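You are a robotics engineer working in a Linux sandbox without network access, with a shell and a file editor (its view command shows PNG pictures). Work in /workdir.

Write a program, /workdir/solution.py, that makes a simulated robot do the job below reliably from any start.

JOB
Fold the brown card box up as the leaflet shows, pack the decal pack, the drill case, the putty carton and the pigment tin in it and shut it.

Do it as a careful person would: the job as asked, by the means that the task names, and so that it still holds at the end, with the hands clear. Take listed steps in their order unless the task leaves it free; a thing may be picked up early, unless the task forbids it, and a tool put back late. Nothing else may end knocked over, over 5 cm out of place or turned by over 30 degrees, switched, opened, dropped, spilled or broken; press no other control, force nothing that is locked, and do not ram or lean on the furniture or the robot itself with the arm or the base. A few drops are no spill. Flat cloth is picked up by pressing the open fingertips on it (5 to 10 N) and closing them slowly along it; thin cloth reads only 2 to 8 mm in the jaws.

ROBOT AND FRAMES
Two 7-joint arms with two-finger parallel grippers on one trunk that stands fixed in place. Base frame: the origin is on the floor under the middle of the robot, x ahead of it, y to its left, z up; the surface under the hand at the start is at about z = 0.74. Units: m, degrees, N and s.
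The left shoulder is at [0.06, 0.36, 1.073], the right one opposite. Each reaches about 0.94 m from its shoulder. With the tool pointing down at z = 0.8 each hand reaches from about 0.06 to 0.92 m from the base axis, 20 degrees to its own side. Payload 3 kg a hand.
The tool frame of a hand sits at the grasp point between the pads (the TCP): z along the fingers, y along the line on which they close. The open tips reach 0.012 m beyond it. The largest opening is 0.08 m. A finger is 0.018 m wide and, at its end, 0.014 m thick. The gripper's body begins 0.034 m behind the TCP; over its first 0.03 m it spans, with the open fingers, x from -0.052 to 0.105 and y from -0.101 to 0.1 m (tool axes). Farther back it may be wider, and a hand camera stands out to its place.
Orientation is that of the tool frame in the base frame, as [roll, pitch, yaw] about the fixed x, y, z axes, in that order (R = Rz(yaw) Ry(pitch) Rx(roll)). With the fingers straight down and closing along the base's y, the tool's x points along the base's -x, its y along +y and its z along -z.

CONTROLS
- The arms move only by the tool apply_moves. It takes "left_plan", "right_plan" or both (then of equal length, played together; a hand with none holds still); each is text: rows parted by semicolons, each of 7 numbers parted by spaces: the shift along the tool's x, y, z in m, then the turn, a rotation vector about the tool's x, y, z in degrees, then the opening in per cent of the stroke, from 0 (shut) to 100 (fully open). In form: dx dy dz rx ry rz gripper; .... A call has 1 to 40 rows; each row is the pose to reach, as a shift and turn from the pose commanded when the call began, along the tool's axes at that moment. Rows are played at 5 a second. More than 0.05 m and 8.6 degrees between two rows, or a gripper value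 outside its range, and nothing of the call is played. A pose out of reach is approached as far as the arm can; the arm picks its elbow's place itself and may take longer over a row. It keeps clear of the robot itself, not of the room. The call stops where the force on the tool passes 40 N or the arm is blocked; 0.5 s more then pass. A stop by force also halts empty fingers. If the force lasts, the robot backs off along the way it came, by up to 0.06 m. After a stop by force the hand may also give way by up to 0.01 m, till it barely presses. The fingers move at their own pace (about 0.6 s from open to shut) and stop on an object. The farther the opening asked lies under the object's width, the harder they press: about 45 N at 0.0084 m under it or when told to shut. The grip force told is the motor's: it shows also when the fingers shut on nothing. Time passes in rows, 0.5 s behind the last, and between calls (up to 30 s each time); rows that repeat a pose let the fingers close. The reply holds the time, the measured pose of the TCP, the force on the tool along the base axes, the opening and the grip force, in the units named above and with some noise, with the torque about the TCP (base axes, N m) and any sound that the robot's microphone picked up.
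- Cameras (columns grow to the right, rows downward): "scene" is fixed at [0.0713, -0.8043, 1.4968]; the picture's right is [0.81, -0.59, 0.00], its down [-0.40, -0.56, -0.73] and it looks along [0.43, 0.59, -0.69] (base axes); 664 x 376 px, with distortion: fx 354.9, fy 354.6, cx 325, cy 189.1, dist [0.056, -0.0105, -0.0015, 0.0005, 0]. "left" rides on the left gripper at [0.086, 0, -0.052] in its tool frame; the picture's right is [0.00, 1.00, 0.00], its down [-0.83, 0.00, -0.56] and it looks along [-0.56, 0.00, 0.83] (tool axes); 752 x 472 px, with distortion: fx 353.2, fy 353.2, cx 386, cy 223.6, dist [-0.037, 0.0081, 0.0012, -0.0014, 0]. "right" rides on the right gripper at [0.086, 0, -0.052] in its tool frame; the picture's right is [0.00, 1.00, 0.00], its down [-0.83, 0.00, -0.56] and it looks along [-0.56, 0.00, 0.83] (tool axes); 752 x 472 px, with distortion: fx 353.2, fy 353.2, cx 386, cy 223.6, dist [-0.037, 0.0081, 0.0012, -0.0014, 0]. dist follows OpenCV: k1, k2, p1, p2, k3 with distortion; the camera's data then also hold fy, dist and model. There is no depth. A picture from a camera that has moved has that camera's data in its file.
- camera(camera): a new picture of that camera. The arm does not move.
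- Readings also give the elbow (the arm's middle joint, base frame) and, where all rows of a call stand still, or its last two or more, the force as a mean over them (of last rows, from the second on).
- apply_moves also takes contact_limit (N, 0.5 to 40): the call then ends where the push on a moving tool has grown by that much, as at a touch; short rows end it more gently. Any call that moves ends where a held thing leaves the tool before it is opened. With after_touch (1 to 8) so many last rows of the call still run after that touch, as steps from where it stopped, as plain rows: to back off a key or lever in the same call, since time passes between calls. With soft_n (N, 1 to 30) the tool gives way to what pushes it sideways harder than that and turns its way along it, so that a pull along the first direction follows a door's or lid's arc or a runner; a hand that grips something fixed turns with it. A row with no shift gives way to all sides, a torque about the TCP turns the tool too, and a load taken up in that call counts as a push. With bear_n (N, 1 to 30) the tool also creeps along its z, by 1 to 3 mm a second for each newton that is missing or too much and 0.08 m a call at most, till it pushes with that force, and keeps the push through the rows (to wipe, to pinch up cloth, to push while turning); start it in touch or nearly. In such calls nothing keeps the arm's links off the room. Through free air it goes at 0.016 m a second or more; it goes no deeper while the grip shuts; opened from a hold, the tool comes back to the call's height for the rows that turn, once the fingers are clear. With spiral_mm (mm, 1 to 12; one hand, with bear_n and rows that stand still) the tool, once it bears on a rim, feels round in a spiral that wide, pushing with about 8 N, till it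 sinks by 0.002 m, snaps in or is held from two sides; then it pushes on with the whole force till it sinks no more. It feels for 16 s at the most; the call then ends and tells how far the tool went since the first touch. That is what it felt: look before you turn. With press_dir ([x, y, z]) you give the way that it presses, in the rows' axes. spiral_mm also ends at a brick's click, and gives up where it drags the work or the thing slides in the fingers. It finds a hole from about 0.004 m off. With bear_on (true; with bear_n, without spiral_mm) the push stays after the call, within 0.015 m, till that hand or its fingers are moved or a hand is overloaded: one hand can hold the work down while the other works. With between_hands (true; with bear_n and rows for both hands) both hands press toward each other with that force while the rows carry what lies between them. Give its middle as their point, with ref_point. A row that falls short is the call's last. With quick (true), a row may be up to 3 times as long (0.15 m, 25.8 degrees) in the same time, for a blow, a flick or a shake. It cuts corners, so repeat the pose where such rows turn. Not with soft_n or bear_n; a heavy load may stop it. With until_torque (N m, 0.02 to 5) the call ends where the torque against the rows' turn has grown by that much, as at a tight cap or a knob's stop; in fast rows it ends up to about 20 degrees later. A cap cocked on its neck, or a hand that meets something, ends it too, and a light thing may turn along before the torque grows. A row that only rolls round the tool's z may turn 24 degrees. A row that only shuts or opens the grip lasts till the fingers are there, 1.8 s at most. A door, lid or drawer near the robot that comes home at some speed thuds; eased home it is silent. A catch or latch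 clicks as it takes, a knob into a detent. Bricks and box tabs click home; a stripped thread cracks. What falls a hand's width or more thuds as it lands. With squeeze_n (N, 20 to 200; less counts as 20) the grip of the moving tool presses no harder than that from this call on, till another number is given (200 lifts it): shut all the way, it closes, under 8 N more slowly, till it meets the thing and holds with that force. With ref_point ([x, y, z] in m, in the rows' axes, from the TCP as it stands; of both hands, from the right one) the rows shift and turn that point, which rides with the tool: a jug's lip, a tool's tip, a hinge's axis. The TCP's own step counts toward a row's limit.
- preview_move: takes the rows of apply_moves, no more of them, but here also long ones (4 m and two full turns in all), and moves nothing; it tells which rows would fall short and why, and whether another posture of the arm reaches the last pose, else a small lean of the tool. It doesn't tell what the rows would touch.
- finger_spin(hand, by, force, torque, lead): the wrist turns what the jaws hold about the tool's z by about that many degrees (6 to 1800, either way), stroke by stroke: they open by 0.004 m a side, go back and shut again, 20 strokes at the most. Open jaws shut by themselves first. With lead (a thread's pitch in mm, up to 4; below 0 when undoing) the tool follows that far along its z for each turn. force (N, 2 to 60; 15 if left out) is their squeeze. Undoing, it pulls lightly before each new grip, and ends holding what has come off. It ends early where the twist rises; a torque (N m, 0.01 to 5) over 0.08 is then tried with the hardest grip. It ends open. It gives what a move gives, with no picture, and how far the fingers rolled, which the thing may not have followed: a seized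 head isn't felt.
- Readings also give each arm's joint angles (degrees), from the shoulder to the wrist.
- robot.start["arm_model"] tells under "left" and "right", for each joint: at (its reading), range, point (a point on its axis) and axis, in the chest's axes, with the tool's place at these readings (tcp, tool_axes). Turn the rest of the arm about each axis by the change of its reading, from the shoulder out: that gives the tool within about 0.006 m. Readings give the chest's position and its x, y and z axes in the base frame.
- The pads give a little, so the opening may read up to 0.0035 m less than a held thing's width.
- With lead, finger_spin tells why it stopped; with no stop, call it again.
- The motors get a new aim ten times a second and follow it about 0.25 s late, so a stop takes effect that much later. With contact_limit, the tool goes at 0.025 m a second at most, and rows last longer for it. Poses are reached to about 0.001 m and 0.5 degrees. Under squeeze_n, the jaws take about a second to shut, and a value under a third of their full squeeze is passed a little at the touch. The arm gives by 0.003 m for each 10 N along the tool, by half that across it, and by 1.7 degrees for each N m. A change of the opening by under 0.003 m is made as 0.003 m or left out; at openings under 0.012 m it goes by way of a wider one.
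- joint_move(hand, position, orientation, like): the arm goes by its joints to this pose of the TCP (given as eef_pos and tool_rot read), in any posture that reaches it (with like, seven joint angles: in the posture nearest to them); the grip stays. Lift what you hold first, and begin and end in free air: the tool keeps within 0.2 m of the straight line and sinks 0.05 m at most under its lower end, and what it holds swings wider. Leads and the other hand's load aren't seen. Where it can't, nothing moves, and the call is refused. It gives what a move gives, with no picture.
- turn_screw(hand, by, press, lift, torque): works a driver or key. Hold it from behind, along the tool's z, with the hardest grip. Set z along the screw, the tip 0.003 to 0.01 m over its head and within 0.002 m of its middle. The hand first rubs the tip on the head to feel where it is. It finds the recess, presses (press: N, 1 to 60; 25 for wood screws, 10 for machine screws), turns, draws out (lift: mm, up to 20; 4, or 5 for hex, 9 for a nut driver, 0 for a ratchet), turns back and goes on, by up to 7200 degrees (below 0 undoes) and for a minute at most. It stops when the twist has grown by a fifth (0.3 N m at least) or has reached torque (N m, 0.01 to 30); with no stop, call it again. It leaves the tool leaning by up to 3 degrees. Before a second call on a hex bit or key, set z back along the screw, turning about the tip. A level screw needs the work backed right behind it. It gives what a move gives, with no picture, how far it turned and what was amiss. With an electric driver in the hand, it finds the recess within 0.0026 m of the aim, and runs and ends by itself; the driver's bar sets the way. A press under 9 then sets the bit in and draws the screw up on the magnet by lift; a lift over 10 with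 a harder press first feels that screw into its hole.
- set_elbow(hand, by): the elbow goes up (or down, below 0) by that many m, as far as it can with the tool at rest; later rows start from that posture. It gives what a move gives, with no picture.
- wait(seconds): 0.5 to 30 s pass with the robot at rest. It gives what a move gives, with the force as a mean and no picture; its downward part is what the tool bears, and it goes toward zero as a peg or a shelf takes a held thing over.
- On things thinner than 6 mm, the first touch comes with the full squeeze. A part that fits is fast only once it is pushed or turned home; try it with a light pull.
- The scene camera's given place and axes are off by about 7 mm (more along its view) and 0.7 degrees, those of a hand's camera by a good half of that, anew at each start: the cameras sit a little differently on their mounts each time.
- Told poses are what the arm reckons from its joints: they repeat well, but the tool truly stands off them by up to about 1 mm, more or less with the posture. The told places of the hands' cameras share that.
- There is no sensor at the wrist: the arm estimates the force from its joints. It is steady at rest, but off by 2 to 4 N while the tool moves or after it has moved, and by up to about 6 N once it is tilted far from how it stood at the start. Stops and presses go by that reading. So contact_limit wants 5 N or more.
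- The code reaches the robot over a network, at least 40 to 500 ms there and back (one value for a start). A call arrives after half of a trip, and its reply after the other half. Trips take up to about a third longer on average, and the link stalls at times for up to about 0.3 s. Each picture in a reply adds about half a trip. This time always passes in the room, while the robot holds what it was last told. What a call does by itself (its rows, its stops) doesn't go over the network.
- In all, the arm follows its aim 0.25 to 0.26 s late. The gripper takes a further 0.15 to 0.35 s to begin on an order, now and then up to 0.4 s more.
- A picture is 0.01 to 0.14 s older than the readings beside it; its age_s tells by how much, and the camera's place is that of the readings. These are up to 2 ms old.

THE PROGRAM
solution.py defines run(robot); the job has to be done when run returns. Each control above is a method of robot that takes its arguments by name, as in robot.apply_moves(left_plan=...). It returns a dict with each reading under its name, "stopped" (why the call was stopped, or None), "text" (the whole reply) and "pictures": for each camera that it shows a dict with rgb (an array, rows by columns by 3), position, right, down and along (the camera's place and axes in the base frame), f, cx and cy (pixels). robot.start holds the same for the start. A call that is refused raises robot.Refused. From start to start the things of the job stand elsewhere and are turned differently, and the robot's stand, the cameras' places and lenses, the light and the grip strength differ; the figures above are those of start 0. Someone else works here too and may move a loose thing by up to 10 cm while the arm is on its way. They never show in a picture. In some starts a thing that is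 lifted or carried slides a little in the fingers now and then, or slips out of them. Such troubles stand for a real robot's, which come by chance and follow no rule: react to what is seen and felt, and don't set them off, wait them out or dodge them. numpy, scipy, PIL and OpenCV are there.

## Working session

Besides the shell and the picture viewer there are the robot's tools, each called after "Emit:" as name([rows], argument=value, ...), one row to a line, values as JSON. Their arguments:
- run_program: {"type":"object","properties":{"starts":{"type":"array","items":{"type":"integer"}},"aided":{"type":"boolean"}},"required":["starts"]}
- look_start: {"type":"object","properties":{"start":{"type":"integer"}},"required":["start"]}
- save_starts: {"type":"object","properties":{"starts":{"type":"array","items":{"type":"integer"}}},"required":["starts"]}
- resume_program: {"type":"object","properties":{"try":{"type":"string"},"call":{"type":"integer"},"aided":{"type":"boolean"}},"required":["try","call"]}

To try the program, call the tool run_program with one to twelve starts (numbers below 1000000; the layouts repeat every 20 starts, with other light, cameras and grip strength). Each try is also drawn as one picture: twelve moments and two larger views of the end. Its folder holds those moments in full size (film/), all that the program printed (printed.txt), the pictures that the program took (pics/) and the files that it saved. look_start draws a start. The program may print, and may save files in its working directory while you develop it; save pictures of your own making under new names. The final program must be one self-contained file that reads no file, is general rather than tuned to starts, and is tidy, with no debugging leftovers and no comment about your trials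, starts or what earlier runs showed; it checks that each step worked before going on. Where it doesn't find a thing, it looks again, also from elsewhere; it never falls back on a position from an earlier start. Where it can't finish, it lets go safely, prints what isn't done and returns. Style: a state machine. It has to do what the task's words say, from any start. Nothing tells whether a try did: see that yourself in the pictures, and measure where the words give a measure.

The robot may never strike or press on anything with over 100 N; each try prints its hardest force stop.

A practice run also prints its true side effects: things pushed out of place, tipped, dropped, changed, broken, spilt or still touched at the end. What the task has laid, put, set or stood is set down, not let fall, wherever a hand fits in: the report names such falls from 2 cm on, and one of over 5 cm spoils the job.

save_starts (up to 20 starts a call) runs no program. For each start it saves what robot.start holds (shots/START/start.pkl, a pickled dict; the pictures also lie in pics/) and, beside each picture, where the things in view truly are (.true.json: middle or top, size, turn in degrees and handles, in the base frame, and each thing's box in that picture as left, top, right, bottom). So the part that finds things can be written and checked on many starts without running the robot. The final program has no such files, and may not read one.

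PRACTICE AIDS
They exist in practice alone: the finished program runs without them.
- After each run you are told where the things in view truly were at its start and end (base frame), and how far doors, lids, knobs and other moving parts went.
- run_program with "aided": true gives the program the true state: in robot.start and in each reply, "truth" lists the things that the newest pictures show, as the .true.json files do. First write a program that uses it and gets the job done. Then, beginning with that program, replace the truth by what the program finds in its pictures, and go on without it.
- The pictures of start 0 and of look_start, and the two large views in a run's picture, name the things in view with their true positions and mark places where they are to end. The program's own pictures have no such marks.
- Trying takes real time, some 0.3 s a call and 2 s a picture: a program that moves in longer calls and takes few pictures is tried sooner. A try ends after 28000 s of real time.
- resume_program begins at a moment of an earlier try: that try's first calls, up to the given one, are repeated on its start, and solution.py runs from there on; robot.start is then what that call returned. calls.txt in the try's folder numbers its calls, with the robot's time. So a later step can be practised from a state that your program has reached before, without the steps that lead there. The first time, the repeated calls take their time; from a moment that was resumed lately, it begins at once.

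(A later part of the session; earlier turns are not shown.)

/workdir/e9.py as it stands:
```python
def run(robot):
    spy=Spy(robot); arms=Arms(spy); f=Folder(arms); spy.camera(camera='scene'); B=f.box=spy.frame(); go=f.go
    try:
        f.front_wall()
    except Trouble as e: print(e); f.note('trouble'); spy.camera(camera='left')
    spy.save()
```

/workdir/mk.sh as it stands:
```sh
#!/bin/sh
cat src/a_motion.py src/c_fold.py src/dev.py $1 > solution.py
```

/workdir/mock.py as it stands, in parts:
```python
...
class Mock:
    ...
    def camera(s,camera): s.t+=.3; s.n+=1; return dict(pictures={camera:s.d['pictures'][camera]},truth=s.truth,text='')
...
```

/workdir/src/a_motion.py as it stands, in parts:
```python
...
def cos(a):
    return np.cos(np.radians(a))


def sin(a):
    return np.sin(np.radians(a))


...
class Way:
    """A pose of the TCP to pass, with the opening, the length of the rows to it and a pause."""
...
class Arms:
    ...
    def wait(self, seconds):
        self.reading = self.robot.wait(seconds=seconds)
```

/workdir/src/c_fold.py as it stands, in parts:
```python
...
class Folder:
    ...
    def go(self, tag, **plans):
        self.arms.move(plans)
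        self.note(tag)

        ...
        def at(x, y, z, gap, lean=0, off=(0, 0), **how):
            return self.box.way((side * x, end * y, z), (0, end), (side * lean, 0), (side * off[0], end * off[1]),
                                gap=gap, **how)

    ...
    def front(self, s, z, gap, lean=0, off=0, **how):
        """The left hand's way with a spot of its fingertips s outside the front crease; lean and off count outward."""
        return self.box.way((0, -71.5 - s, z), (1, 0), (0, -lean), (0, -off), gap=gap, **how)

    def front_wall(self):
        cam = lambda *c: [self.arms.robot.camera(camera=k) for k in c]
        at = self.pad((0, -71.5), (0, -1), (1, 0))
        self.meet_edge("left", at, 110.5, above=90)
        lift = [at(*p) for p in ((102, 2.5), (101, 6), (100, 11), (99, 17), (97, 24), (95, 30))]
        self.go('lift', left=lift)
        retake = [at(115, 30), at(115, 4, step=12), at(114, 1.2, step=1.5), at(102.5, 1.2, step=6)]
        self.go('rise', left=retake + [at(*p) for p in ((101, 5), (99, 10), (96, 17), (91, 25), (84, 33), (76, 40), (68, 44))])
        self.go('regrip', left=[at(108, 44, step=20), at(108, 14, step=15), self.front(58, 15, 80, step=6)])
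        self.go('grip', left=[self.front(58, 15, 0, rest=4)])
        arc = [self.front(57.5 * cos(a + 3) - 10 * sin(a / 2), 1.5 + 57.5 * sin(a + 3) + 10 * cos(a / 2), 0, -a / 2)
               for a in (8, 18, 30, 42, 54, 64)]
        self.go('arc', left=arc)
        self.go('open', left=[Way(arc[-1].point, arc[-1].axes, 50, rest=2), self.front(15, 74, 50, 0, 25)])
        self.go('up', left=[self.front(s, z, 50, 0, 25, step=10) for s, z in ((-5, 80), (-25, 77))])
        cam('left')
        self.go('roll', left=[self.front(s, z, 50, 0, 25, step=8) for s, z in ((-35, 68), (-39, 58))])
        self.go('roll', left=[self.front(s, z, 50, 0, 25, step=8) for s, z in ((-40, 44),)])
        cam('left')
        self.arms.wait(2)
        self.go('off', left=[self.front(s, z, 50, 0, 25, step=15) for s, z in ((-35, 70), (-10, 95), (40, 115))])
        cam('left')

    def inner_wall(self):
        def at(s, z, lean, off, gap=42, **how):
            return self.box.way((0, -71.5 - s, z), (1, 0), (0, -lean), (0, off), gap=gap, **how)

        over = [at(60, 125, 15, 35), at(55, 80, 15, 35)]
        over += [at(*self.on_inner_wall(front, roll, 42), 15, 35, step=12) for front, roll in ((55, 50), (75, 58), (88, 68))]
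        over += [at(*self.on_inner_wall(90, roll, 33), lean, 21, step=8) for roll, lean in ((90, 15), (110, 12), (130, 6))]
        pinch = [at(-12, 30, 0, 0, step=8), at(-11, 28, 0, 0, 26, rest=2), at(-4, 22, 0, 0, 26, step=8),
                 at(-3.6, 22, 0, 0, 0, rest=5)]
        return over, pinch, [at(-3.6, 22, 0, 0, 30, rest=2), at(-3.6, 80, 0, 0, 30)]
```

Emit:
run_program(starts=[13], aided=true)

```text
start 13: the program ran to its end; ended at 116 s after 37 calls; force stops 1, the hardest at 42 N; side effects: swap box inner is still touched; swap box lid is still touched; picture: runs/025_start13/film.png
truly, at the start (base frame, m): brown card box middle [0.528, -0.108, 0.741], turned -176.0 degrees; decal pack middle [0.511, 0.215, 0.756], turned -90.0 degrees; brown card box inside top [0.528, -0.11, 0.743], turned -176.0 degrees; drill case middle [0.451, 0.171, 0.756], turned -81.0 degrees; putty carton middle [0.58, 0.21, 0.757], turned -83.0 degrees; pigment tin middle [0.391, 0.232, 0.757], turned -86.0 degrees; supplies board middle [0.488, 0.204, 0.744], turned -86.0 degrees; brown card box left side middle [0.646, -0.099, 0.741], turned to -0.0 degrees (shut 90.0, open 0.0); box leaflet middle [0.838, -0.03, 0.873], turned -86.0 degrees; brown card box left back ear middle [0.653, -0.196, 0.741], turned to 0.0 degrees (shut 90.0, open 0.0); brown card box back wall middle [0.536, -0.206, 0.741], turned to -0.0 degrees (shut 90.0, open 0.0); brown card box left front ear middle [0.638, -0.001, 0.741], turned to -0.0 degrees (shut 90.0, open 0.0); brown card box left lid wing middle [0.65, -0.293, 0.741], turned to 0.0 degrees (shut 90.0, open 0.0); brown card box inner wall middle [0.516, 0.049, 0.741], turned to -0.0 degrees (shut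 90.0, open 0.0); brown card box front wall middle [0.52, -0.01, 0.741], turned to -0.0 degrees (shut 90.0, open 0.0); brown card box lid middle [0.543, -0.299, 0.741], turned to 0.0 degrees (shut 90.0, open 0.0)
truly, at the end (base frame, m): brown card box middle [0.537, -0.113, 0.742], turned -176.0 degrees; brown card box inside top [0.537, -0.114, 0.743], turned -176.0 degrees; putty carton middle [0.58, 0.21, 0.757], turned -83.0 degrees; brown card box inner wall middle [0.527, 0.018, 0.776], turned to 69.4 degrees (shut 90.0, open 0.0); brown card box wall top middle [0.527, 0.015, 0.749], turned to 13.9 degrees (shut 90.0, open 0.0); brown card box front wall middle [0.529, -0.015, 0.744], turned to 6.2 degrees (shut 90.0, open 0.0); brown card box lid middle [0.551, -0.303, 0.741], turned to 0.0 degrees (shut 90.0, open 0.0); brown card box back wall middle [0.544, -0.211, 0.741], turned to -0.0 degrees (shut 90.0, open 0.0); brown card box right front ear middle [0.468, -0.051, 0.77], turned to 93.5 degrees (shut 90.0, open 0.0); brown card box left front ear middle [0.596, -0.042, 0.77], turned to 94.5 degrees (shut 90.0, open 0.0); brown card box right back ear middle [0.478, -0.184, 0.77], turned to 92.6 degrees (shut 90.0, open 0.0); brown card box left back ear middle [0.606, -0.174, 0.77], turned to 94.1 degrees (shut 90.0, open 0.0); brown card box right lid wing middle [0.444, -0.315, 0.742], turned to 0.9 degrees (shut 90.0, open 0.0); brown card box left lid wing middle [0.658, -0.299, 0.742], turned to 1.1 degrees (shut 90.0, open 0.0); brown card box lid flap middle [0.557, -0.392, 0.742], turned to 0.6 degrees (shut 90.0, open 0.0); brown card box right side middle [0.443, -0.12, 0.768], turned to 86.0 degrees (shut 90.0, open 0.0)
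truly, parts that move: brown card box left side turns from 90 (shut) to 0 (open) degrees: -0 at the start, -0 to 148.4 on the way, 85.8 at the end; brown card box left back ear turns from 90 (shut) to 0 (open) degrees: 0 at the start, -27.8 to 163.4 on the way, 94.1 at the end; brown card box back wall turns from 90 (shut) to 0 (open) degrees: -0 at the start, -1.2 to -0 on the way, -0 at the end; brown card box left front ear turns from 90 (shut) to 0 (open) degrees: -0 at the start, -27.8 to 163.4 on the way, 94.5 at the end; brown card box left lid wing turns from 90 (shut) to 0 (open) degrees: 0 at the start, 0 to 1.1 on the way, 1.1 at the end; brown card box inner wall turns from 90 (shut) to 0 (open) degrees: -0 at the start, -0.1 to 69.4 on the way, 69.4 at the end; brown card box front wall turns from 90 (shut) to 0 (open) degrees: -0 at the start, -0.3 to 6.4 on the way, 6.2 at the end; brown card box lid turns from 90 (shut) to 0 (open) degrees: 0 at the start, -0.3 to 0.4 on the way, 0 at the end
g15 F[-2 0 1] S+=86 S-=87 eb-=163 ef+=-14 ef-=-9 T=-1 I=1 | box [1 0 2] 0 
#16 54s back l[ 0 -135  5] g80 F[5 -2 27] r[-78 40 79] g34 F[-3 0 0] S+=86 S-=85 eb-=96 ef+=-14 ef-=-9 T=-1 I=1 | box [1 0 2] 0 
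#17 62s pinch l[-1 -135  5] g80 F[5 -3 28] r[88 39 20] g8 F[0 1 0] S+=91 eb+=172 eb-=94 ef+=-14 ef-=-9 T=-1 I=1 | box [0 0 2] 0 
#19 68s back l[-1 -135  5] g80 F[4 -2 27] r[79 40 80] g34 F[-3 1 -1] S+=86 S-=85 eb+=93 eb-=94 ef+=-14 ef-=-9 T=-1 I=1 | box [0 0 2] 0 
#20 70s over l[-1 -135  5] g80 F[4 -1 27] r[0 150 62] g80 F[-3 2 0] eb+=93 eb-=94 ef+=-14 ef-=-9 T=-1 I=1 | box [0 0 2] 0 
#21 72s hold l[-1 -135  5] g80 F[3 0 26] r[0 151  5] g80 F[7 0 31] eb+=93 eb-=94 ef+=-14 ef-=-9 T=-1 I=1 | box [0 0 2] 0 
#22 74s free l[ 1 -136  91] g80 F[0 2 0] r[0 151  5] g80 F[8 0 32] eb+=93 eb-=94 | box [0 0 2] 0 
#24 82s pinch l[-87 -40 20] g15 F[0 3 1] r[0 151  5] g80 F[7 0 32] S-=87 eb+=93 eb-=94 ef-=163 | box [0 0 2] 0 
#26 87s back l[-79 -40 80] g34 F[-1 2 1] r[0 151  5] g80 F[6 0 30] S-=86 eb+=93 eb-=94 ef-=98 | box [0 0 2] 0 
#27 94s pinch l[86 -40 20] g15 F[-1 1 0] r[-1 151  5] g80 F[7 0 32] S+=87 eb+=93 eb-=94 ef+=163 | box [-1  0  2] 0 
#29 100s back l[79 -41 79] g34 F[-1 4 2] r[-1 151  5] g80 F[6 0 32] S+=86 eb+=93 eb-=94 ef+=98 | box [-1  0  2] 0 
#30 102s aside l[-1 -170 110] g80 F[-1 1 1] r[-1 151  5] g80 F[6 0 31] eb+=93 eb-=94 | box [-1  0  2] 0 
#31 102s ears l[-1 -170 110] g80 F[-1 1 1] r[-1 151  5] g80 F[6 0 31] eb+=93 eb-=94 | box [-1  0  2] 0 
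#32 107s edge shift -2.2 back 8.8 l[-2 -142  2] g80 F[2 -18  9] r[-1 151  5] g80 F[3 5 30] eb+=93 eb-=94 ef+=94 ef-=95 | box [-1  0  2] 0 
#33 109s lift l[-2 -133  31] g80 F[0 -13  4] r[-2 152  5] g80 F[3 7 29] eb+=93 eb-=94 ef+=94 ef-=95 T=16 I=17 | box [-1  1  1] 0 
#34 112s rise l[-1 -101  45] g80 F[-1 -3 3] r[-2 153  5] g80 F[2 9 29] eb+=93 eb-=94 ef+=94 ef-=95 F=2 T=14 I=61 | box [-2  2  2] 0 
#35 114s regrip l[-1 -133  15] g80 F[-1 -6 4] r[-2 153  5] g80 F[2 9 28] eb+=93 eb-=94 ef+=94 ef-=95 T=3 I=30 | box [-2  2  2] 0 
   >> 36 ['stopped in row 1 (right hand): the force on the tool passed its limit at 42 N (the readings are from after the stop); the commanded pose is now the measured one']
a move ended early: stopped in row 1 (right hand): the force on the tool passed its limit at 42 N (the readings are from after the stop); the commanded pose is now the measured one
#36 116s trouble l[ 0 -128  15] g3 F[0 3 3] r[-3 153  6] g80 F[-2 0 4] eb+=93 eb-=94 ef+=94 ef-=94 F=6 T=14 I=69 w+=1 | box [-7  3  2] 0
```

```bash
cd /workdir && python - <<'E'
s=open('src/c_fold.py').read()
s=s.replace('''        self.go('regrip', left=[at(108, 44, step=20), at(108, 14, step=15), self.front(58, 15, 80, step=6)])
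        self.go('grip', left=[self.front(58, 15, 0, rest=4)])
''','''        self.go('regrip', left=[at(64, 45), at(67, 18, step=9)])
        self.go('grip', left=[self.front(67, 17, gap, 0, gap / 2) for gap in (64, 48, 32, 16)] + [self.front(58, 15, 0, rest=3)])
''')
open('src/c_fold.py','w').write(s)
E
./mk.sh e9.py; cat runs/025_start13/calls.txt | cut -c1-100 | tail -9
```

```text
29 99.8 s apply_moves
30 101.7 s apply_moves
31 101.9 s camera
32 106.9 s apply_moves
33 108.8 s apply_moves
34 112.4 s apply_moves
35 114.3 s apply_moves
36 115.7 s apply_moves
37 115.9 s camera
```

Emit:
resume_program(try="runs/025_start13", call=31, aided=true)

```text
start 13: the program ran to its end; ended at 133 s after 16 calls; force stops 0; side effects: swap box lid is still touched; picture: runs/026_start13/film.png
truly, at the start (base frame, m): brown card box middle [0.528, -0.108, 0.741], turned -176.0 degrees; decal pack middle [0.511, 0.215, 0.756], turned -90.0 degrees; brown card box inside top [0.528, -0.11, 0.743], turned -176.0 degrees; drill case middle [0.451, 0.171, 0.756], turned -81.0 degrees; putty carton middle [0.58, 0.21, 0.757], turned -83.0 degrees; pigment tin middle [0.391, 0.232, 0.757], turned -86.0 degrees; supplies board middle [0.488, 0.204, 0.744], turned -86.0 degrees; brown card box left side middle [0.646, -0.099, 0.741], turned to -0.0 degrees (shut 90.0, open 0.0); box leaflet middle [0.838, -0.03, 0.873], turned -86.0 degrees; brown card box left back ear middle [0.653, -0.196, 0.741], turned to 0.0 degrees (shut 90.0, open 0.0); brown card box back wall middle [0.536, -0.206, 0.741], turned to -0.0 degrees (shut 90.0, open 0.0); brown card box left front ear middle [0.638, -0.001, 0.741], turned to -0.0 degrees (shut 90.0, open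 0.0); brown card box left lid wing middle [0.65, -0.293, 0.741], turned to 0.0 degrees (shut 90.0, open 0.0); brown card box inner wall middle [0.516, 0.049, 0.741], turned to -0.0 degrees (shut 90.0, open 0.0); brown card box front wall middle [0.52, -0.01, 0.741], turned to -0.0 degrees (shut 90.0, open 0.0); brown card box lid middle [0.543, -0.299, 0.741], turned to 0.0 degrees (shut 90.0, open 0.0)
truly, at the end (base frame, m): brown card box middle [0.532, -0.112, 0.742], turned -176.0 degrees; decal pack middle [0.511, 0.215, 0.756], turned -90.0 degrees; brown card box inside top [0.532, -0.114, 0.743], turned -176.0 degrees; drill case middle [0.451, 0.171, 0.756], turned -81.0 degrees; putty carton middle [0.58, 0.21, 0.757], turned -83.0 degrees; brown card box lid middle [0.546, -0.303, 0.741], turned to 0.1 degrees (shut 90.0, open 0.0); brown card box inner wall middle [0.525, -0.012, 0.813], turned to 49.8 degrees (shut 90.0, open 0.0); brown card box back wall middle [0.539, -0.21, 0.741], turned to -0.1 degrees (shut 90.0, open 0.0); brown card box wall top middle [0.524, -0.005, 0.786], turned to 8.5 degrees (shut 90.0, open 0.0); brown card box front wall middle [0.526, -0.024, 0.762], turned to 50.9 degrees (shut 90.0, open 0.0); brown card box right back ear middle [0.473, -0.183, 0.77], turned to 92.7 degrees (shut 90.0, open 0.0); brown card box left back ear middle [0.601, -0.173, 0.77], turned to 94.2 degrees (shut 90.0, open 0.0); brown card box right lid wing middle [0.439, -0.313, 0.742], turned to 0.4 degrees (shut 90.0, open 0.0); brown card box left lid wing middle [0.652, -0.298, 0.742], turned to 0.3 degrees (shut 90.0, open 0.0); brown card box right front ear middle [0.464, -0.05, 0.77], turned to 93.7 degrees (shut 90.0, open 0.0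); brown card box left front ear middle [0.592, -0.042, 0.77], turned to 94.8 degrees (shut 90.0, open 0.0)
truly, parts that move: brown card box left side turns from 90 (shut) to 0 (open) degrees: -0 at the start, -0 to 148.4 on the way, 85.6 at the end; brown card box left back ear turns from 90 (shut) to 0 (open) degrees: 0 at the start, -27.8 to 163.4 on the way, 94.2 at the end; brown card box back wall turns from 90 (shut) to 0 (open) degrees: -0 at the start, -1.2 to 1 on the way, -0.1 at the end; brown card box left front ear turns from 90 (shut) to 0 (open) degrees: -0 at the start, -27.8 to 163.4 on the way, 94.8 at the end; brown card box left lid wing turns from 90 (shut) to 0 (open) degrees: 0 at the start, 0 to 0.3 on the way, 0.3 at the end; brown card box inner wall turns from 90 (shut) to 0 (open) degrees: -0 at the start, -0 to 89.9 on the way, 49.8 at the end; brown card box front wall turns from 90 (shut) to 0 (open) degrees: -0 at the start, -0.3 to 91.2 on the way, 50.9 at the end; brown card box lid turns from 90 (shut) to 0 (open) degrees: 0 at the start, -0.3 to 0.4 on the way, 0.1 at the end
#2 107s edge shift -3.0 back 8.0 l[-2 -142  2] g80 F[1 -19  8] r[-1 151  5] g80 F[2 7 30] eb+=93 eb-=94 ef+=94 ef-=95 | box [-1  0  2] 0 
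#3 109s lift l[-2 -132  33] g80 F[1 -13  6] r[-2 152  5] g80 F[2 9 29] eb+=93 eb-=94 ef+=94 ef-=95 T=16 I=19 | box [-1  1  1] 0 
#4 113s rise l[-1 -102  48] g80 F[1 -4 7] r[-2 153  5] g80 F[1 9 29] eb+=93 eb-=94 ef+=94 ef-=95 T=14 I=64 | box [-2  1  2] 0 
#5 114s regrip l[ 0 -100  19] g80 F[0 -2 3] r[-2 153  5] g80 F[1 9 29] eb+=93 eb-=94 ef+=94 ef-=95 F=2 T=9 I=64 | box [-2  1  2] 0 
#6 117s grip l[ 0 -130  15] g3 F[1 0 4] r[-2 152  5] g80 F[0 8 29] eb+=93 eb-=94 ef+=94 ef-=95 F=2 T=12 I=76 | box [-2  1  2] 0 
#7 119s arc l[0 -90 65] g3 F[-2 -3 8] r[-2 152  5] g80 F[0 7 29] eb+=93 eb-=94 ef+=94 ef-=95 F=64 T=8 I=51 | box [-2  1  1] 0 
#8 122s open l[0 -62 74] g50 F[1 -1 0] r[-2 152  5] g80 F[0 9 27] S+=86 eb+=93 eb-=94 ef+=94 ef-=95 F=66 T=6 I=48 B=1 | box [-2  1  3] 0 1
#9 124s up l[0 -22 77] g50 F[-1 -2 1] r[-2 152  5] g80 F[0 8 29] S+=86 eb+=93 eb-=94 ef+=94 ef-=95 F=91 T=7 I=51 | box [-2  1  2] 0 
#11 126s roll l[0 -8 60] g50 F[0 -3 9] r[-2 152  5] g80 F[0 7 29] S+=86 S-=85 eb+=93 eb-=94 ef+=100 ef-=98 F=91 T=16 I=78 | box [-2  1  1] 0 
#12 127s roll l[-1 -7 53] g51 F[3 -7 18] r[-2 152  5] g80 F[-1 7 29] S+=86 S-=85 eb+=93 eb-=94 ef+=104 ef-=102 F=91 T=20 I=90 | box [-2  1  1] 0 
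#15 132s off l[0 -86 115] g50 F[0 2 1] r[-2 152  5] g80 F[0 8 28] S+=86 eb+=93 eb-=94 ef+=94 ef-=95 F=51 T=8 I=50 | box [-2  1  2] 0
```

```bash
cd /workdir && python - <<'E'
s=open('src/c_fold.py').read()
a=s.index('    def inner_wall(self):')
s=s[:a]+'''    def inner_wall(self):
        cam = lambda *c: [self.arms.robot.camera(camera=k) for k in c]
        way = self.front
        self.go('over', left=[way(70, 115, 46), way(70, 84, 46)] + [way(s, z, 46, step=14) for s, z in ((38, 87), (13, 81), (-4, 70))])
        self.go('flat', left=[way(-11, 58, 46, step=8)])
        self.go('down', left=[way(-11, 46, 46, step=6)])
        self.go('down', left=[way(-10, 38, 42, step=6)])
        cam('left')
        self.go('down', left=[way(-9, 32, 32, step=6)])
        self.go('pinch', left=[way(-6, 26, 20, step=6, rest=1)])
        cam('left')
        self.go('shut', left=[way(-3.6, 24, 0, rest=4)])
        cam('left')
        self.go('off', left=[way(-3.6, 24, 30, rest=2), way(-3.6, 90, 30)])
        cam('left')
'''
open('src/c_fold.py','w').write(s)
E
sed 's/f.front_wall()/f.inner_wall()/' e9.py > e10.py; ./mk.sh e10.py; tail -2 runs/026_start13/calls.txt
```

```text
46 132.4 s apply_moves
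47 132.6 s camera
```

Emit:
resume_program(try="runs/026_start13", call=47, aided=true)

```text
start 13: the program ran to its end; ended at 148 s after 13 calls; force stops 0; side effects: swap box lid is still touched; picture: runs/027_start13/film.png
truly, at the start (base frame, m): brown card box middle [0.528, -0.108, 0.741], turned -176.0 degrees; decal pack middle [0.511, 0.215, 0.756], turned -90.0 degrees; brown card box inside top [0.528, -0.11, 0.743], turned -176.0 degrees; drill case middle [0.451, 0.171, 0.756], turned -81.0 degrees; putty carton middle [0.58, 0.21, 0.757], turned -83.0 degrees; pigment tin middle [0.391, 0.232, 0.757], turned -86.0 degrees; supplies board middle [0.488, 0.204, 0.744], turned -86.0 degrees; brown card box left side middle [0.646, -0.099, 0.741], turned to -0.0 degrees (shut 90.0, open 0.0); box leaflet middle [0.838, -0.03, 0.873], turned -86.0 degrees; brown card box left back ear middle [0.653, -0.196, 0.741], turned to 0.0 degrees (shut 90.0, open 0.0); brown card box back wall middle [0.536, -0.206, 0.741], turned to -0.0 degrees (shut 90.0, open 0.0); brown card box left front ear middle [0.638, -0.001, 0.741], turned to -0.0 degrees (shut 90.0, open 0.0); brown card box left lid wing middle [0.65, -0.293, 0.741], turned to 0.0 degrees (shut 90.0, open 0.0); brown card box inner wall middle [0.516, 0.049, 0.741], turned to -0.0 degrees (shut 90.0, open 0.0); brown card box front wall middle [0.52, -0.01, 0.741], turned to -0.0 degrees (shut 90.0, open 0.0); brown card box lid middle [0.543, -0.299, 0.741], turned to 0.0 degrees (shut 90.0, open 0.0)
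truly, at the end (base frame, m): brown card box middle [0.532, -0.112, 0.742], turned -176.0 degrees; brown card box inside top [0.532, -0.113, 0.743], turned -176.0 degrees; putty carton middle [0.58, 0.21, 0.757], turned -83.0 degrees; brown card box lid middle [0.546, -0.302, 0.741], turned to 0.1 degrees (shut 90.0, open 0.0); brown card box inner wall middle [0.526, -0.028, 0.803], turned to 71.0 degrees (shut 90.0, open 0.0); brown card box back wall middle [0.539, -0.21, 0.741], turned to -0.1 degrees (shut 90.0, open 0.0); brown card box wall top middle [0.525, -0.007, 0.787], turned to 25.6 degrees (shut 90.0, open 0.0); brown card box front wall middle [0.526, -0.024, 0.762], turned to 51.8 degrees (shut 90.0, open 0.0); brown card box right front ear middle [0.464, -0.047, 0.77], turned to 88.7 degrees (shut 90.0, open 0.0); brown card box left front ear middle [0.591, -0.038, 0.77], turned to 88.4 degrees (shut 90.0, open 0.0); brown card box right back ear middle [0.473, -0.183, 0.77], turned to 92.6 degrees (shut 90.0, open 0.0); brown card box left back ear middle [0.601, -0.173, 0.77], turned to 94.1 degrees (shut 90.0, open 0.0); brown card box right lid wing middle [0.439, -0.313, 0.742], turned to 0.4 degrees (shut 90.0, open 0.0); brown card box left lid wing middle [0.653, -0.298, 0.742], turned to 0.3 degrees (shut 90.0, open 0.0); brown card box lid flap middle [0.552, -0.391, 0.742], turned to 0.3 degrees (shut 90.0, open 0.0); brown card box right side middle [0.439, -0.118, 0.768], turned to 86.9 degrees (shut 90.0, open 0.0)
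truly, parts that move: brown card box left side turns from 90 (shut) to 0 (open) degrees: -0 at the start, -0 to 87.5 on the way, 85.7 at the end; brown card box left back ear turns from 90 (shut) to 0 (open) degrees: 0 at the start, 0 to 94.2 on the way, 94.1 at the end; brown card box back wall turns from 90 (shut) to 0 (open) degrees: -0 at the start, -0.8 to 1 on the way, -0.1 at the end; brown card box left front ear turns from 90 (shut) to 0 (open) degrees: -0 at the start, -0 to 102.1 on the way, 88.4 at the end; brown card box left lid wing turns from 90 (shut) to 0 (open) degrees: 0 at the start, 0 to 0.3 on the way, 0.3 at the end; brown card box inner wall turns from 90 (shut) to 0 (open) degrees: -0 at the start, -0 to 128.2 on the way, 71 at the end; brown card box front wall turns from 90 (shut) to 0 (open) degrees: -0 at the start, -0.2 to 91.2 on the way, 51.8 at the end; brown card box lid turns from 90 (shut) to 0 (open) degrees: 0 at the start, 0 to 0.6 on the way, 0.1 at the end
#2 136s over l[0 -67 70] g46 F[-1 0 2] r[0 151  5] g80 F[0 7 30] eb+=93 eb-=94 ef+=94 ef-=95 F=91 T=13 I=67 | box [0 0 2] 0 
#3 137s flat l[0 -60 59] g46 F[0 0 5] r[0 151  5] g80 F[0 7 29] eb+=93 eb-=94 ef+=94 ef-=95 F=91 T=16 I=79 | box [0 0 1] 0 
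#4 138s down l[0 -59 48] g46 F[0 1 5] r[0 151  5] g80 F[0 7 29] S+=86 S-=86 eb+=93 eb-=94 ef+=94 ef-=95 F=91 T=19 I=96 | box [0 0 1] 0 
#5 139s down l[0 -60 40] g42 F[0 2 6] r[0 151  5] g80 F[0 7 30] S+=86 S-=86 eb+=93 eb-=94 ef+=94 ef-=94 F=90 T=18 I=108 | box [0 0 1] 0 
#7 140s down l[0 -60 33] g32 F[-1 4 4] r[0 150  5] g80 F[0 7 29] S+=86 S-=86 eb+=93 eb-=94 ef+=90 ef-=90 F=89 T=18 I=121 B=-1 | box [0 0 2] 0 
#8 142s pinch l[0 -62 29] g22 F[0 7 6] r[0 150  5] g80 F[-1 6 29] S+=87 S-=87 eb+=93 eb-=94 ef+=90 ef-=90 F=90 T=24 I=128 B=-1 | box [0 0 2] 0 
#10 144s shut l[0 -68 26] g11 F[2 -1 6] r[0 150  5] g80 F[-1 7 29] S+=87 S-=87 eb+=93 eb-=94 ef+=90 ef-=90 F=90 T=51 I=124 | box [0 0 1] 0 
#12 148s off l[2 -66 90] g30 F[-2 1 2] r[0 150  5] g80 F[0 6 29] S+=87 S-=86 eb+=93 eb-=94 ef+=89 ef-=88 F=52 T=26 I=71 | box [0 0 2] 0
```

```bash
cd /workdir && python - <<'E'
s=open('src/c_fold.py').read()
a=s.index('    def inner_wall(self):')
s=s[:a]+'''    def inner_wall(self):
        cam = lambda *c: [self.arms.robot.camera(camera=k) for k in c]
        way = self.front
        self.go('over', left=[way(70, 115, 46), way(70, 84, 46)] + [way(s, z, 46, step=14) for s, z in ((38, 87), (13, 81), (-4, 70))]
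                + [way(-11, 58, 46, step=8), way(-11, 46, 46, step=6), way(-10, 38, 42, step=8), way(-9, 32, 32), way(-7, 26, 22),
                   way(-6, 20, 16, rest=1)])
        self.go('palm', left=[way(-6, 12, 16, step=3)])
        self.go('palm', left=[way(-6, 7, 16, step=3)])
        self.go('shut', left=[way(-3.6, 7, 0, rest=4)])
        cam('left')
        self.go('more', left=[way(-3.6, 4, 0, step=2)])
        self.go('off', left=[way(-3.6, 12, 30, rest=2), way(-3.6, 90, 30)])
        cam('left')
'''
open('src/c_fold.py','w').write(s)
E
./mk.sh e10.py
```

```text
(no output)
```

Emit:
resume_program(try="runs/026_start13", call=47, aided=true)

```text
start 13: the program ran to its end; ended at 146 s after 9 calls; force stops 0; side effects: swap box lid is still touched; picture: runs/028_start13/film.png
truly, at the start (base frame, m): brown card box middle [0.528, -0.108, 0.741], turned -176.0 degrees; decal pack middle [0.511, 0.215, 0.756], turned -90.0 degrees; brown card box inside top [0.528, -0.11, 0.743], turned -176.0 degrees; drill case middle [0.451, 0.171, 0.756], turned -81.0 degrees; putty carton middle [0.58, 0.21, 0.757], turned -83.0 degrees; pigment tin middle [0.391, 0.232, 0.757], turned -86.0 degrees; supplies board middle [0.488, 0.204, 0.744], turned -86.0 degrees; brown card box left side middle [0.646, -0.099, 0.741], turned to -0.0 degrees (shut 90.0, open 0.0); box leaflet middle [0.838, -0.03, 0.873], turned -86.0 degrees; brown card box left back ear middle [0.653, -0.196, 0.741], turned to 0.0 degrees (shut 90.0, open 0.0); brown card box back wall middle [0.536, -0.206, 0.741], turned to -0.0 degrees (shut 90.0, open 0.0); brown card box left front ear middle [0.638, -0.001, 0.741], turned to -0.0 degrees (shut 90.0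, open 0.0); brown card box left lid wing middle [0.65, -0.293, 0.741], turned to 0.0 degrees (shut 90.0, open 0.0); brown card box inner wall middle [0.516, 0.049, 0.741], turned to -0.0 degrees (shut 90.0, open 0.0); brown card box front wall middle [0.52, -0.01, 0.741], turned to -0.0 degrees (shut 90.0, open 0.0); brown card box lid middle [0.543, -0.299, 0.741], turned to 0.0 degrees (shut 90.0, open 0.0)
truly, at the end (base frame, m): brown card box middle [0.532, -0.112, 0.742], turned -176.0 degrees; brown card box inside top [0.532, -0.113, 0.743], turned -176.0 degrees; putty carton middle [0.58, 0.21, 0.757], turned -83.0 degrees; brown card box lid middle [0.546, -0.303, 0.741], turned to 0.1 degrees (shut 90.0, open 0.0); brown card box inner wall middle [0.526, -0.03, 0.802], turned to 70.3 degrees (shut 90.0, open 0.0); brown card box back wall middle [0.539, -0.21, 0.741], turned to -0.1 degrees (shut 90.0, open 0.0); brown card box wall top middle [0.525, -0.007, 0.787], turned to 29.8 degrees (shut 90.0, open 0.0); brown card box front wall middle [0.526, -0.024, 0.762], turned to 51.8 degrees (shut 90.0, open 0.0); brown card box right front ear middle [0.464, -0.048, 0.77], turned to 88.8 degrees (shut 90.0, open 0.0); brown card box left front ear middle [0.591, -0.039, 0.77], turned to 88.7 degrees (shut 90.0, open 0.0); brown card box right back ear middle [0.473, -0.183, 0.77], turned to 92.6 degrees (shut 90.0, open 0.0); brown card box left back ear middle [0.601, -0.173, 0.77], turned to 94.1 degrees (shut 90.0, open 0.0); brown card box right lid wing middle [0.439, -0.313, 0.742], turned to 0.4 degrees (shut 90.0, open 0.0); brown card box left lid wing middle [0.652, -0.298, 0.742], turned to 0.3 degrees (shut 90.0, open 0.0); brown card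 box lid flap middle [0.552, -0.391, 0.742], turned to 0.3 degrees (shut 90.0, open 0.0); brown card box right side middle [0.439, -0.118, 0.768], turned to 86.9 degrees (shut 90.0, open 0.0)
truly, parts that move: brown card box left side turns from 90 (shut) to 0 (open) degrees: -0 at the start, -0 to 87.9 on the way, 85.7 at the end; brown card box left back ear turns from 90 (shut) to 0 (open) degrees: 0 at the start, 0 to 94.2 on the way, 94.1 at the end; brown card box back wall turns from 90 (shut) to 0 (open) degrees: -0 at the start, -1 to -0 on the way, -0.1 at the end; brown card box left front ear turns from 90 (shut) to 0 (open) degrees: -0 at the start, -0 to 94.8 on the way, 88.7 at the end; brown card box left lid wing turns from 90 (shut) to 0 (open) degrees: 0 at the start, 0 to 0.3 on the way, 0.3 at the end; brown card box inner wall turns from 90 (shut) to 0 (open) degrees: -0 at the start, -0 to 126 on the way, 70.3 at the end; brown card box front wall turns from 90 (shut) to 0 (open) degrees: -0 at the start, -0 to 90.5 on the way, 51.8 at the end; brown card box lid turns from 90 (shut) to 0 (open) degrees: 0 at the start, 0 to 0.8 on the way, 0.1 at the end
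#2 138s over l[0 -63 30] g19 F[5 -5 22] r[0 151  5] g80 F[-1 7 28] S+=87 S-=87 eb+=93 eb-=94 ef+=90 ef-=90 F=90 T=31 I=126 | box [0 0 1] 0 
#3 139s palm l[-2 -64 18] g18 F[-2 -2 16] r[0 151  5] g80 F[-1 7 29] S+=87 S-=87 eb+=93 eb-=94 ef+=90 ef-=90 F=90 T=43 I=124 | box [0 0 1] 0 
#4 140s palm l[-1 -64 14] g18 F[-2 -3 17] r[0 151  5] g80 F[-1 7 28] S+=87 S-=87 eb+=93 eb-=94 ef+=90 ef-=90 F=90 T=46 I=122 | box [0 0 1] 0 
#5 143s shut l[-1 -69 13] g9 F[-1 -4 14] r[0 151  5] g80 F[-1 7 29] S-=88 eb+=93 eb-=94 ef+=90 ef-=90 F=90 T=58 I=121 B=-1 L=1 | box [0 0 2] 0 
#7 144s more l[-1 -69 13] g9 F[1 -7 20] r[0 151  5] g80 F[-1 7 28] S+=88 S-=88 eb+=93 eb-=94 ef+=90 ef-=90 F=90 T=59 I=120 B=-1 L=1 | box [0 0 2] 0 
#8 146s off l[0 -67 90] g30 F[1 2 -2] r[0 151  5] g80 F[-1 7 28] S+=87 S-=86 eb+=93 eb-=94 ef+=89 ef-=89 F=52 T=30 I=70 | box [0 0 2] 0
```

```bash
cd /workdir && python - <<'E'
s=open('src/c_fold.py').read()
a=s.index("        lift = [at(*p) for p in ((102, 2.5)"); b=s.index("        self.go('grip', left")
s=s[:a]+'''        self.go('lift', left=[at(*p) for p in ((101.7, 3), (101, 9), (99.7, 17), (97, 26), (92.5, 36))])
        self.go('lift', left=[at(*p) for p in ((86, 47), (77, 57), (66, 64))])
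        self.go('regrip', left=[at(60, 62), at(61, 45, step=9), at(63, 22, step=9)])
'''+s[b:]
s=s.replace('''[self.front(67, 17, gap, 0, gap / 2) for gap in (64, 48, 32, 16)] + [self.front(58, 15, 0, rest=3)]''','''[self.front(63, 20, gap, 0, gap / 2) for gap in (64, 48, 32, 16)] + [self.front(55, 19, 0, rest=3)]''')
a=s.index("        arc = [self.front(57.5"); b=s.index("    def inner_wall(self):")
s=s[:a]+'''        arc = [self.front(55 * cos(a + 1) - 18 * sin(a / 2), 1.5 + 55 * sin(a + 1) + 17 * cos(a / 2), 0, -a / 2)
               for a in (8, 18, 30, 42, 54, 64)]
        self.go('arc', left=arc)
        self.go('open', left=[Way(arc[-1].point, arc[-1].axes, 50, rest=2), self.front(10, 72, 50, 0, 25)])
        self.go('up', left=[self.front(s, z, 50, 0, 25, step=10) for s, z in ((-5, 76), (-19, 73))])
        self.go('roll', left=[self.front(s, z, 50, 0, 25, step=8) for s, z in ((-26, 65),)])
        self.go('roll', left=[self.front(s, z, 50, 0, 25, step=8) for s, z in ((-28, 55),)])
        self.go('roll', left=[self.front(s, z, 50, 0, 25, step=8) for s, z in ((-27, 48),)])
        self.arms.wait(2)
        self.go('off', left=[self.front(s, z, 50, 0, 25, step=15) for s, z in ((-25, 70), (-10, 95), (40, 115))])

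'''+s[b:]
open('src/c_fold.py','w').write(s)
E
./mk.sh e9.py
```

```text
(no output)
```

Emit:
resume_program(try="runs/025_start13", call=31, aided=true)

```text
start 13: the program ran to its end; ended at 128 s after 14 calls; force stops 0; side effects: swap box lid is still touched; picture: runs/029_start13/film.png
truly, at the start (base frame, m): brown card box middle [0.528, -0.108, 0.741], turned -176.0 degrees; decal pack middle [0.511, 0.215, 0.756], turned -90.0 degrees; brown card box inside top [0.528, -0.11, 0.743], turned -176.0 degrees; drill case middle [0.451, 0.171, 0.756], turned -81.0 degrees; putty carton middle [0.58, 0.21, 0.757], turned -83.0 degrees; pigment tin middle [0.391, 0.232, 0.757], turned -86.0 degrees; supplies board middle [0.488, 0.204, 0.744], turned -86.0 degrees; brown card box left side middle [0.646, -0.099, 0.741], turned to -0.0 degrees (shut 90.0, open 0.0); box leaflet middle [0.838, -0.03, 0.873], turned -86.0 degrees; brown card box left back ear middle [0.653, -0.196, 0.741], turned to 0.0 degrees (shut 90.0, open 0.0); brown card box back wall middle [0.536, -0.206, 0.741], turned to -0.0 degrees (shut 90.0, open 0.0); brown card box left front ear middle [0.638, -0.001, 0.741], turned to -0.0 degrees (shut 90.0, open 0.0); brown card box left lid wing middle [0.65, -0.293, 0.741], turned to 0.0 degrees (shut 90.0, open 0.0); brown card box inner wall middle [0.516, 0.049, 0.741], turned to -0.0 degrees (shut 90.0, open 0.0); brown card box front wall middle [0.52, -0.01, 0.741], turned to -0.0 degrees (shut 90.0, open 0.0); brown card box lid middle [0.543, -0.299, 0.741], turned to 0.0 degrees (shut 90.0, open 0.0)
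truly, at the end (base frame, m): brown card box middle [0.531, -0.111, 0.742], turned -176.0 degrees; brown card box inside top [0.531, -0.113, 0.743], turned -176.0 degrees; drill case middle [0.451, 0.171, 0.756], turned -81.0 degrees; brown card box lid middle [0.545, -0.302, 0.741], turned to 0.1 degrees (shut 90.0, open 0.0); brown card box back wall middle [0.538, -0.209, 0.741], turned to -0.1 degrees (shut 90.0, open 0.0); brown card box right back ear middle [0.472, -0.182, 0.77], turned to 92.7 degrees (shut 90.0, open 0.0); brown card box left back ear middle [0.6, -0.172, 0.77], turned to 94.2 degrees (shut 90.0, open 0.0); brown card box right lid wing middle [0.439, -0.313, 0.742], turned to 0.4 degrees (shut 90.0, open 0.0); brown card box left lid wing middle [0.652, -0.297, 0.742], turned to 0.3 degrees (shut 90.0, open 0.0); brown card box right front ear middle [0.463, -0.05, 0.77], turned to 93.7 degrees (shut 90.0, open 0.0); brown card box left front ear middle [0.591, -0.041, 0.77], turned to 94.6 degrees (shut 90.0, open 0.0); brown card box front wall middle [0.524, -0.013, 0.742], turned to 0.2 degrees (shut 90.0, open 0.0); brown card box lid flap middle [0.552, -0.39, 0.742], turned to 0.3 degrees (shut 90.0, open 0.0); brown card box wall top middle [0.522, 0.017, 0.742], turned to 5.9 degrees (shut 90.0, open 0.0); brown card box inner wall middle [0.52, 0.045, 0.748], turned to 6.8 degrees (shut 90.0, open 0.0); brown card box right side middle [0.438, -0.118, 0.768], turned to 86.1 degrees (shut 90.0, open 0.0)
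truly, parts that move: brown card box left side turns from 90 (shut) to 0 (open) degrees: -0 at the start, -0 to 85.4 on the way, 85.4 at the end; brown card box left back ear turns from 90 (shut) to 0 (open) degrees: 0 at the start, 0 to 94.2 on the way, 94.2 at the end; brown card box back wall turns from 90 (shut) to 0 (open) degrees: -0 at the start, -0.2 to -0 on the way, -0.1 at the end; brown card box left front ear turns from 90 (shut) to 0 (open) degrees: -0 at the start, -0 to 94.6 on the way, 94.6 at the end; brown card box left lid wing turns from 90 (shut) to 0 (open) degrees: 0 at the start, 0 to 0.3 on the way, 0.3 at the end; brown card box inner wall turns from 90 (shut) to 0 (open) degrees: -0 at the start, -0.1 to 22.6 on the way, 6.8 at the end; brown card box front wall turns from 90 (shut) to 0 (open) degrees: -0 at the start, -0.2 to 0.2 on the way, 0.2 at the end; brown card box lid turns from 90 (shut) to 0 (open) degrees: 0 at the start, 0 to 0.3 on the way, 0.1 at the end
#2 107s edge shift -2.8 back 8.2 l[-1 -142  2] g80 F[1 -20  8] r[-1 151  5] g80 F[2 7 30] S-=85 eb+=93 eb-=94 ef+=94 ef-=95 | box [-1  0  2] 0 
#3 109s lift l[-1 -128  38] g80 F[1 -10  6] r[-1 152  5] g80 F[1 8 28] S-=85 eb+=93 eb-=94 ef+=94 ef-=95 T=20 I=23 | box [-1  0  2] 0 
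#4 110s lift l[1 -98 66] g80 F[0 0 0] r[-1 152  5] g80 F[2 7 28] S+=86 eb+=93 eb-=94 ef+=94 ef-=95 T=6 I=7 | box [-1  0  2] 0 
#5 112s regrip l[0 -94 24] g80 F[-1 1 4] r[-1 152  5] g80 F[2 8 30] S+=86 eb+=93 eb-=94 ef+=94 ef-=95 T=6 I=7 | box [-1  0  2] 0 
#6 114s grip l[ 1 -126  19] g0 F[-2 2 1] r[-1 152  5] g80 F[2 8 29] S+=86 eb+=93 eb-=94 ef+=94 ef-=95 T=6 I=7 | box [-1  0  2] 0 
#7 116s arc l[1 -85 66] g0 F[1 0 1] r[-1 152  5] g80 F[2 7 29] S+=86 eb+=93 eb-=94 ef+=94 ef-=95 T=6 I=7 | box [-1  0  2] 0 
#8 119s open l[0 -56 71] g50 F[-1 1 1] r[-1 152  5] g80 F[2 8 29] S+=86 S-=85 eb+=93 eb-=94 ef+=94 ef-=95 T=6 I=7 | box [-1  0  2] 0 
#9 120s up l[1 -27 73] g50 F[0 2 0] r[-1 152  5] g80 F[2 7 29] S+=86 S-=85 eb+=93 eb-=94 ef+=94 ef-=95 T=6 | box [-1  0  2] 0 
#10 121s roll l[1 -20 65] g50 F[-1 0 1] r[-1 152  5] g80 F[2 7 30] S+=86 S-=85 eb+=93 eb-=94 ef+=94 ef-=95 T=6 | box [-1  0  2] 0 
#11 122s roll l[1 -18 55] g50 F[-1 0 1] r[-1 152  5] g80 F[2 7 30] S+=86 S-=85 eb+=93 eb-=94 ef+=94 ef-=95 T=6 | box [-1  0  2] 0 
#12 123s roll l[0 -19 48] g50 F[0 0 0] r[-1 152  5] g80 F[2 7 30] S+=86 S-=85 eb+=93 eb-=94 ef+=94 ef-=95 T=6 | box [-1  0  2] 0 
#14 128s off l[0 -86 115] g50 F[1 3 -1] r[-2 152  5] g80 F[2 7 29] S+=86 eb+=93 eb-=94 ef+=94 ef-=95 T=6 I=7 | box [-1  0  2] 0
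```

```bash
cd /workdir && python - <<'E'
s=open('src/c_fold.py').read()
a=s.index("        self.go('lift', left=[at(*p) for p in ((86, 47)"); b=s.index("        self.go('roll', left")
s=s[:a]+'''        self.go('retake', left=[at(115, 34, step=15), at(115, 4, step=15), at(114, 1.2, step=1.5), at(103, 1.2, step=6)])
        self.go('rise', left=[at(*p) for p in ((101.5, 8), (99, 18), (95, 29))])
        self.go('rise', left=[at(*p) for p in ((88.5, 41), (80, 53))])
        self.go('rise', left=[at(*p) for p in ((68, 63), (54, 70))])
        self.go('rise', left=[at(*p) for p in ((38, 75), (20, 78))])
        self.go('up', left=[self.front(s, z, 50, 0, 25, step=10) for s, z in ((5, 77), (-19, 73))])
'''+s[b:]
open('src/c_fold.py','w').write(s)
E
./mk.sh e9.py
```

```text
(no output)
```

Emit:
resume_program(try="runs/025_start13", call=31, aided=true)

```text
start 13: the program ran to its end; ended at 125 s after 14 calls; force stops 0; side effects: swap box lid is still touched; picture: runs/030_start13/film.png
truly, at the start (base frame, m): brown card box middle [0.528, -0.108, 0.741], turned -176.0 degrees; decal pack middle [0.511, 0.215, 0.756], turned -90.0 degrees; brown card box inside top [0.528, -0.11, 0.743], turned -176.0 degrees; drill case middle [0.451, 0.171, 0.756], turned -81.0 degrees; putty carton middle [0.58, 0.21, 0.757], turned -83.0 degrees; pigment tin middle [0.391, 0.232, 0.757], turned -86.0 degrees; supplies board middle [0.488, 0.204, 0.744], turned -86.0 degrees; brown card box left side middle [0.646, -0.099, 0.741], turned to -0.0 degrees (shut 90.0, open 0.0); box leaflet middle [0.838, -0.03, 0.873], turned -86.0 degrees; brown card box left back ear middle [0.653, -0.196, 0.741], turned to 0.0 degrees (shut 90.0, open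 0.0); brown card box back wall middle [0.536, -0.206, 0.741], turned to -0.0 degrees (shut 90.0, open 0.0); brown card box left front ear middle [0.638, -0.001, 0.741], turned to -0.0 degrees (shut 90.0, open 0.0); brown card box left lid wing middle [0.65, -0.293, 0.741], turned to 0.0 degrees (shut 90.0, open 0.0); brown card box inner wall middle [0.516, 0.049, 0.741], turned to -0.0 degrees (shut 90.0, open 0.0); brown card box front wall middle [0.52, -0.01, 0.741], turned to -0.0 degrees (shut 90.0, open 0.0); brown card box lid middle [0.543, -0.299, 0.741], turned to 0.0 degrees (shut 90.0, open 0.0)
truly, at the end (base frame, m): brown card box middle [0.531, -0.111, 0.742], turned -176.0 degrees; brown card box inside top [0.532, -0.113, 0.743], turned -176.0 degrees; drill case middle [0.451, 0.171, 0.756], turned -81.0 degrees; brown card box lid middle [0.545, -0.302, 0.741], turned to 0.1 degrees (shut 90.0, open 0.0); brown card box back wall middle [0.539, -0.209, 0.741], turned to -0.0 degrees (shut 90.0, open 0.0); brown card box right back ear middle [0.472, -0.183, 0.77], turned to 92.6 degrees (shut 90.0, open 0.0); brown card box left back ear middle [0.601, -0.173, 0.77], turned to 94.2 degrees (shut 90.0, open 0.0); brown card box right lid wing middle [0.439, -0.313, 0.742], turned to 0.4 degrees (shut 90.0, open 0.0); brown card box inner wall middle [0.521, 0.033, 0.768], turned to 7.3 degrees (shut 90.0, open 0.0); brown card box left lid wing middle [0.652, -0.297, 0.742], turned to 0.3 degrees (shut 90.0, open 0.0); brown card box right front ear middle [0.463, -0.05, 0.77], turned to 93.6 degrees (shut 90.0, open 0.0); brown card box left front ear middle [0.591, -0.041, 0.77], turned to 94.5 degrees (shut 90.0, open 0.0); brown card box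 front wall middle [0.524, -0.013, 0.742], turned to -0.3 degrees (shut 90.0, open 0.0); brown card box lid flap middle [0.552, -0.39, 0.742], turned to 0.3 degrees (shut 90.0, open 0.0); brown card box wall top middle [0.522, 0.015, 0.744], turned to 46.7 degrees (shut 90.0, open 0.0); brown card box right side middle [0.438, -0.118, 0.768], turned to 86.1 degrees (shut 90.0, open 0.0)
truly, parts that move: brown card box left side turns from 90 (shut) to 0 (open) degrees: -0 at the start, -0 to 85.4 on the way, 85.4 at the end; brown card box left back ear turns from 90 (shut) to 0 (open) degrees: 0 at the start, 0 to 94.2 on the way, 94.2 at the end; brown card box back wall turns from 90 (shut) to 0 (open) degrees: -0 at the start, -0.2 to 5.3 on the way, -0 at the end; brown card box left front ear turns from 90 (shut) to 0 (open) degrees: -0 at the start, -0 to 94.6 on the way, 94.5 at the end; brown card box left lid wing turns from 90 (shut) to 0 (open) degrees: 0 at the start, 0 to 0.3 on the way, 0.3 at the end; brown card box inner wall turns from 90 (shut) to 0 (open) degrees: -0 at the start, -0.1 to 22.8 on the way, 7.3 at the end; brown card box front wall turns from 90 (shut) to 0 (open) degrees: -0 at the start, -0.3 to 14.3 on the way, -0.3 at the end; brown card box lid turns from 90 (shut) to 0 (open) degrees: 0 at the start, 0 to 0.5 on the way, 0.1 at the end
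#2 107s edge shift -2.8 back 8.2 l[-1 -142  2] g80 F[1 -20  8] r[-1 151  5] g80 F[2 7 30] S-=85 eb+=93 eb-=94 ef+=94 ef-=95 | box [-1  0  2] 0 
#3 109s lift l[-1 -128  38] g80 F[0 -9 4] r[-1 152  5] g80 F[2 8 28] S-=85 eb+=93 eb-=94 ef+=94 ef-=95 T=21 I=22 | box [-1  0  2] 0 
#4 111s retake l[ 0 -141  2] g80 F[1 -14  4] r[-1 152  5] g80 F[2 8 29] S+=86 eb+=93 eb-=94 ef+=94 ef-=95 T=4 I=4 | box [-1  0  2] 0 
#5 112s rise l[ 0 -130  31] g80 F[0 -7 3] r[-1 152  5] g80 F[2 8 29] S+=86 eb+=93 eb-=94 ef+=94 ef-=95 F=1 T=19 I=19 | box [-1  0  2] 0 
#6 114s rise l[ 0 -113  55] g80 F[0 -4 2] r[-1 152  5] g80 F[2 8 29] S+=86 eb+=93 eb-=94 ef+=94 ef-=95 F=11 T=28 I=23 | box [-1  0  1] 0 
#7 115s rise l[0 -87 71] g80 F[0 -2 1] r[-1 152  5] g80 F[2 8 29] S+=86 eb+=93 eb-=94 ef+=94 ef-=95 F=14 T=51 I=23 B=1 | box [-1  0  3] 0 1
#8 116s rise l[1 -52 79] g80 F[-1 0 2] r[-1 152  5] g80 F[2 7 29] S+=86 S-=85 eb+=93 eb-=94 ef+=94 ef-=95 F=13 T=87 I=21 B=5 | box [-1  1  9] 0 6
#9 117s up l[0 -27 73] g50 F[0 0 1] r[-1 152  5] g80 F[2 7 30] S+=86 S-=85 eb+=93 eb-=94 ef+=94 ef-=94 T=47 | box [-1  0  2] 0 
#10 118s roll l[1 -20 64] g50 F[0 0 2] r[-1 152  5] g80 F[2 8 30] S+=86 S-=85 eb+=93 eb-=94 ef+=94 ef-=94 T=47 | box [-1  0  2] 0 
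#11 119s roll l[0 -18 55] g50 F[0 0 2] r[-1 152  5] g80 F[2 8 30] S+=86 S-=85 eb+=93 eb-=94 ef+=94 ef-=94 T=47 | box [-1  0  2] 0 
#12 120s roll l[0 -19 48] g50 F[0 2 1] r[-2 152  5] g80 F[2 8 30] S+=86 S-=85 eb+=93 eb-=94 ef+=94 ef-=94 T=47 | box [-1  0  2] 0 
#14 125s off l[0 -86 115] g50 F[-1 1 2] r[-2 152  5] g80 F[2 8 29] S+=86 eb+=93 eb-=94 ef+=94 ef-=94 T=47 I=7 | box [-1  0  2] 0
```

```bash
cd /workdir && python - <<'E'
s=open('src/c_fold.py').read()
a=s.index("        self.go('rise', left=[at(*p) for p in ((101.5, 8)"); b=s.index("        self.go('roll', left")
s=s[:a]+'''        self.go('rise', left=[at(*p) for p in ((101.5, 8), (99, 18), (95, 29), (88.5, 41), (80, 53), (68, 62), (56, 64))])
        self.go('down', left=[at(57, 45, step=10), at(61, 21, step=10)])
        self.go('grip', left=[self.front(63, 20, gap, 0, gap / 2) for gap in (64, 48, 32, 16)] + [self.front(55.5, 19, 0, rest=3)])
        arc = [self.front(56.5 * cos(a + 6) - 10.5 * sin(a / 2), 1.5 + 56.5 * sin(a + 6) + 10.5 * cos(a / 2), 0, -a / 2)
               for a in (8, 18, 30, 42, 54, 64)]
        self.go('arc', left=arc)
        self.go('open', left=[Way(arc[-1].point, arc[-1].axes, 50, rest=2), self.front(10, 72, 50, 0, 25)])
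        self.go('up', left=[self.front(s, z, 50, 0, 25, step=10) for s, z in ((-5, 76), (-19, 73))])
'''+s[b:]
open('src/c_fold.py','w').write(s)
E
./mk.sh e9.py
```

```text
(no output)
```

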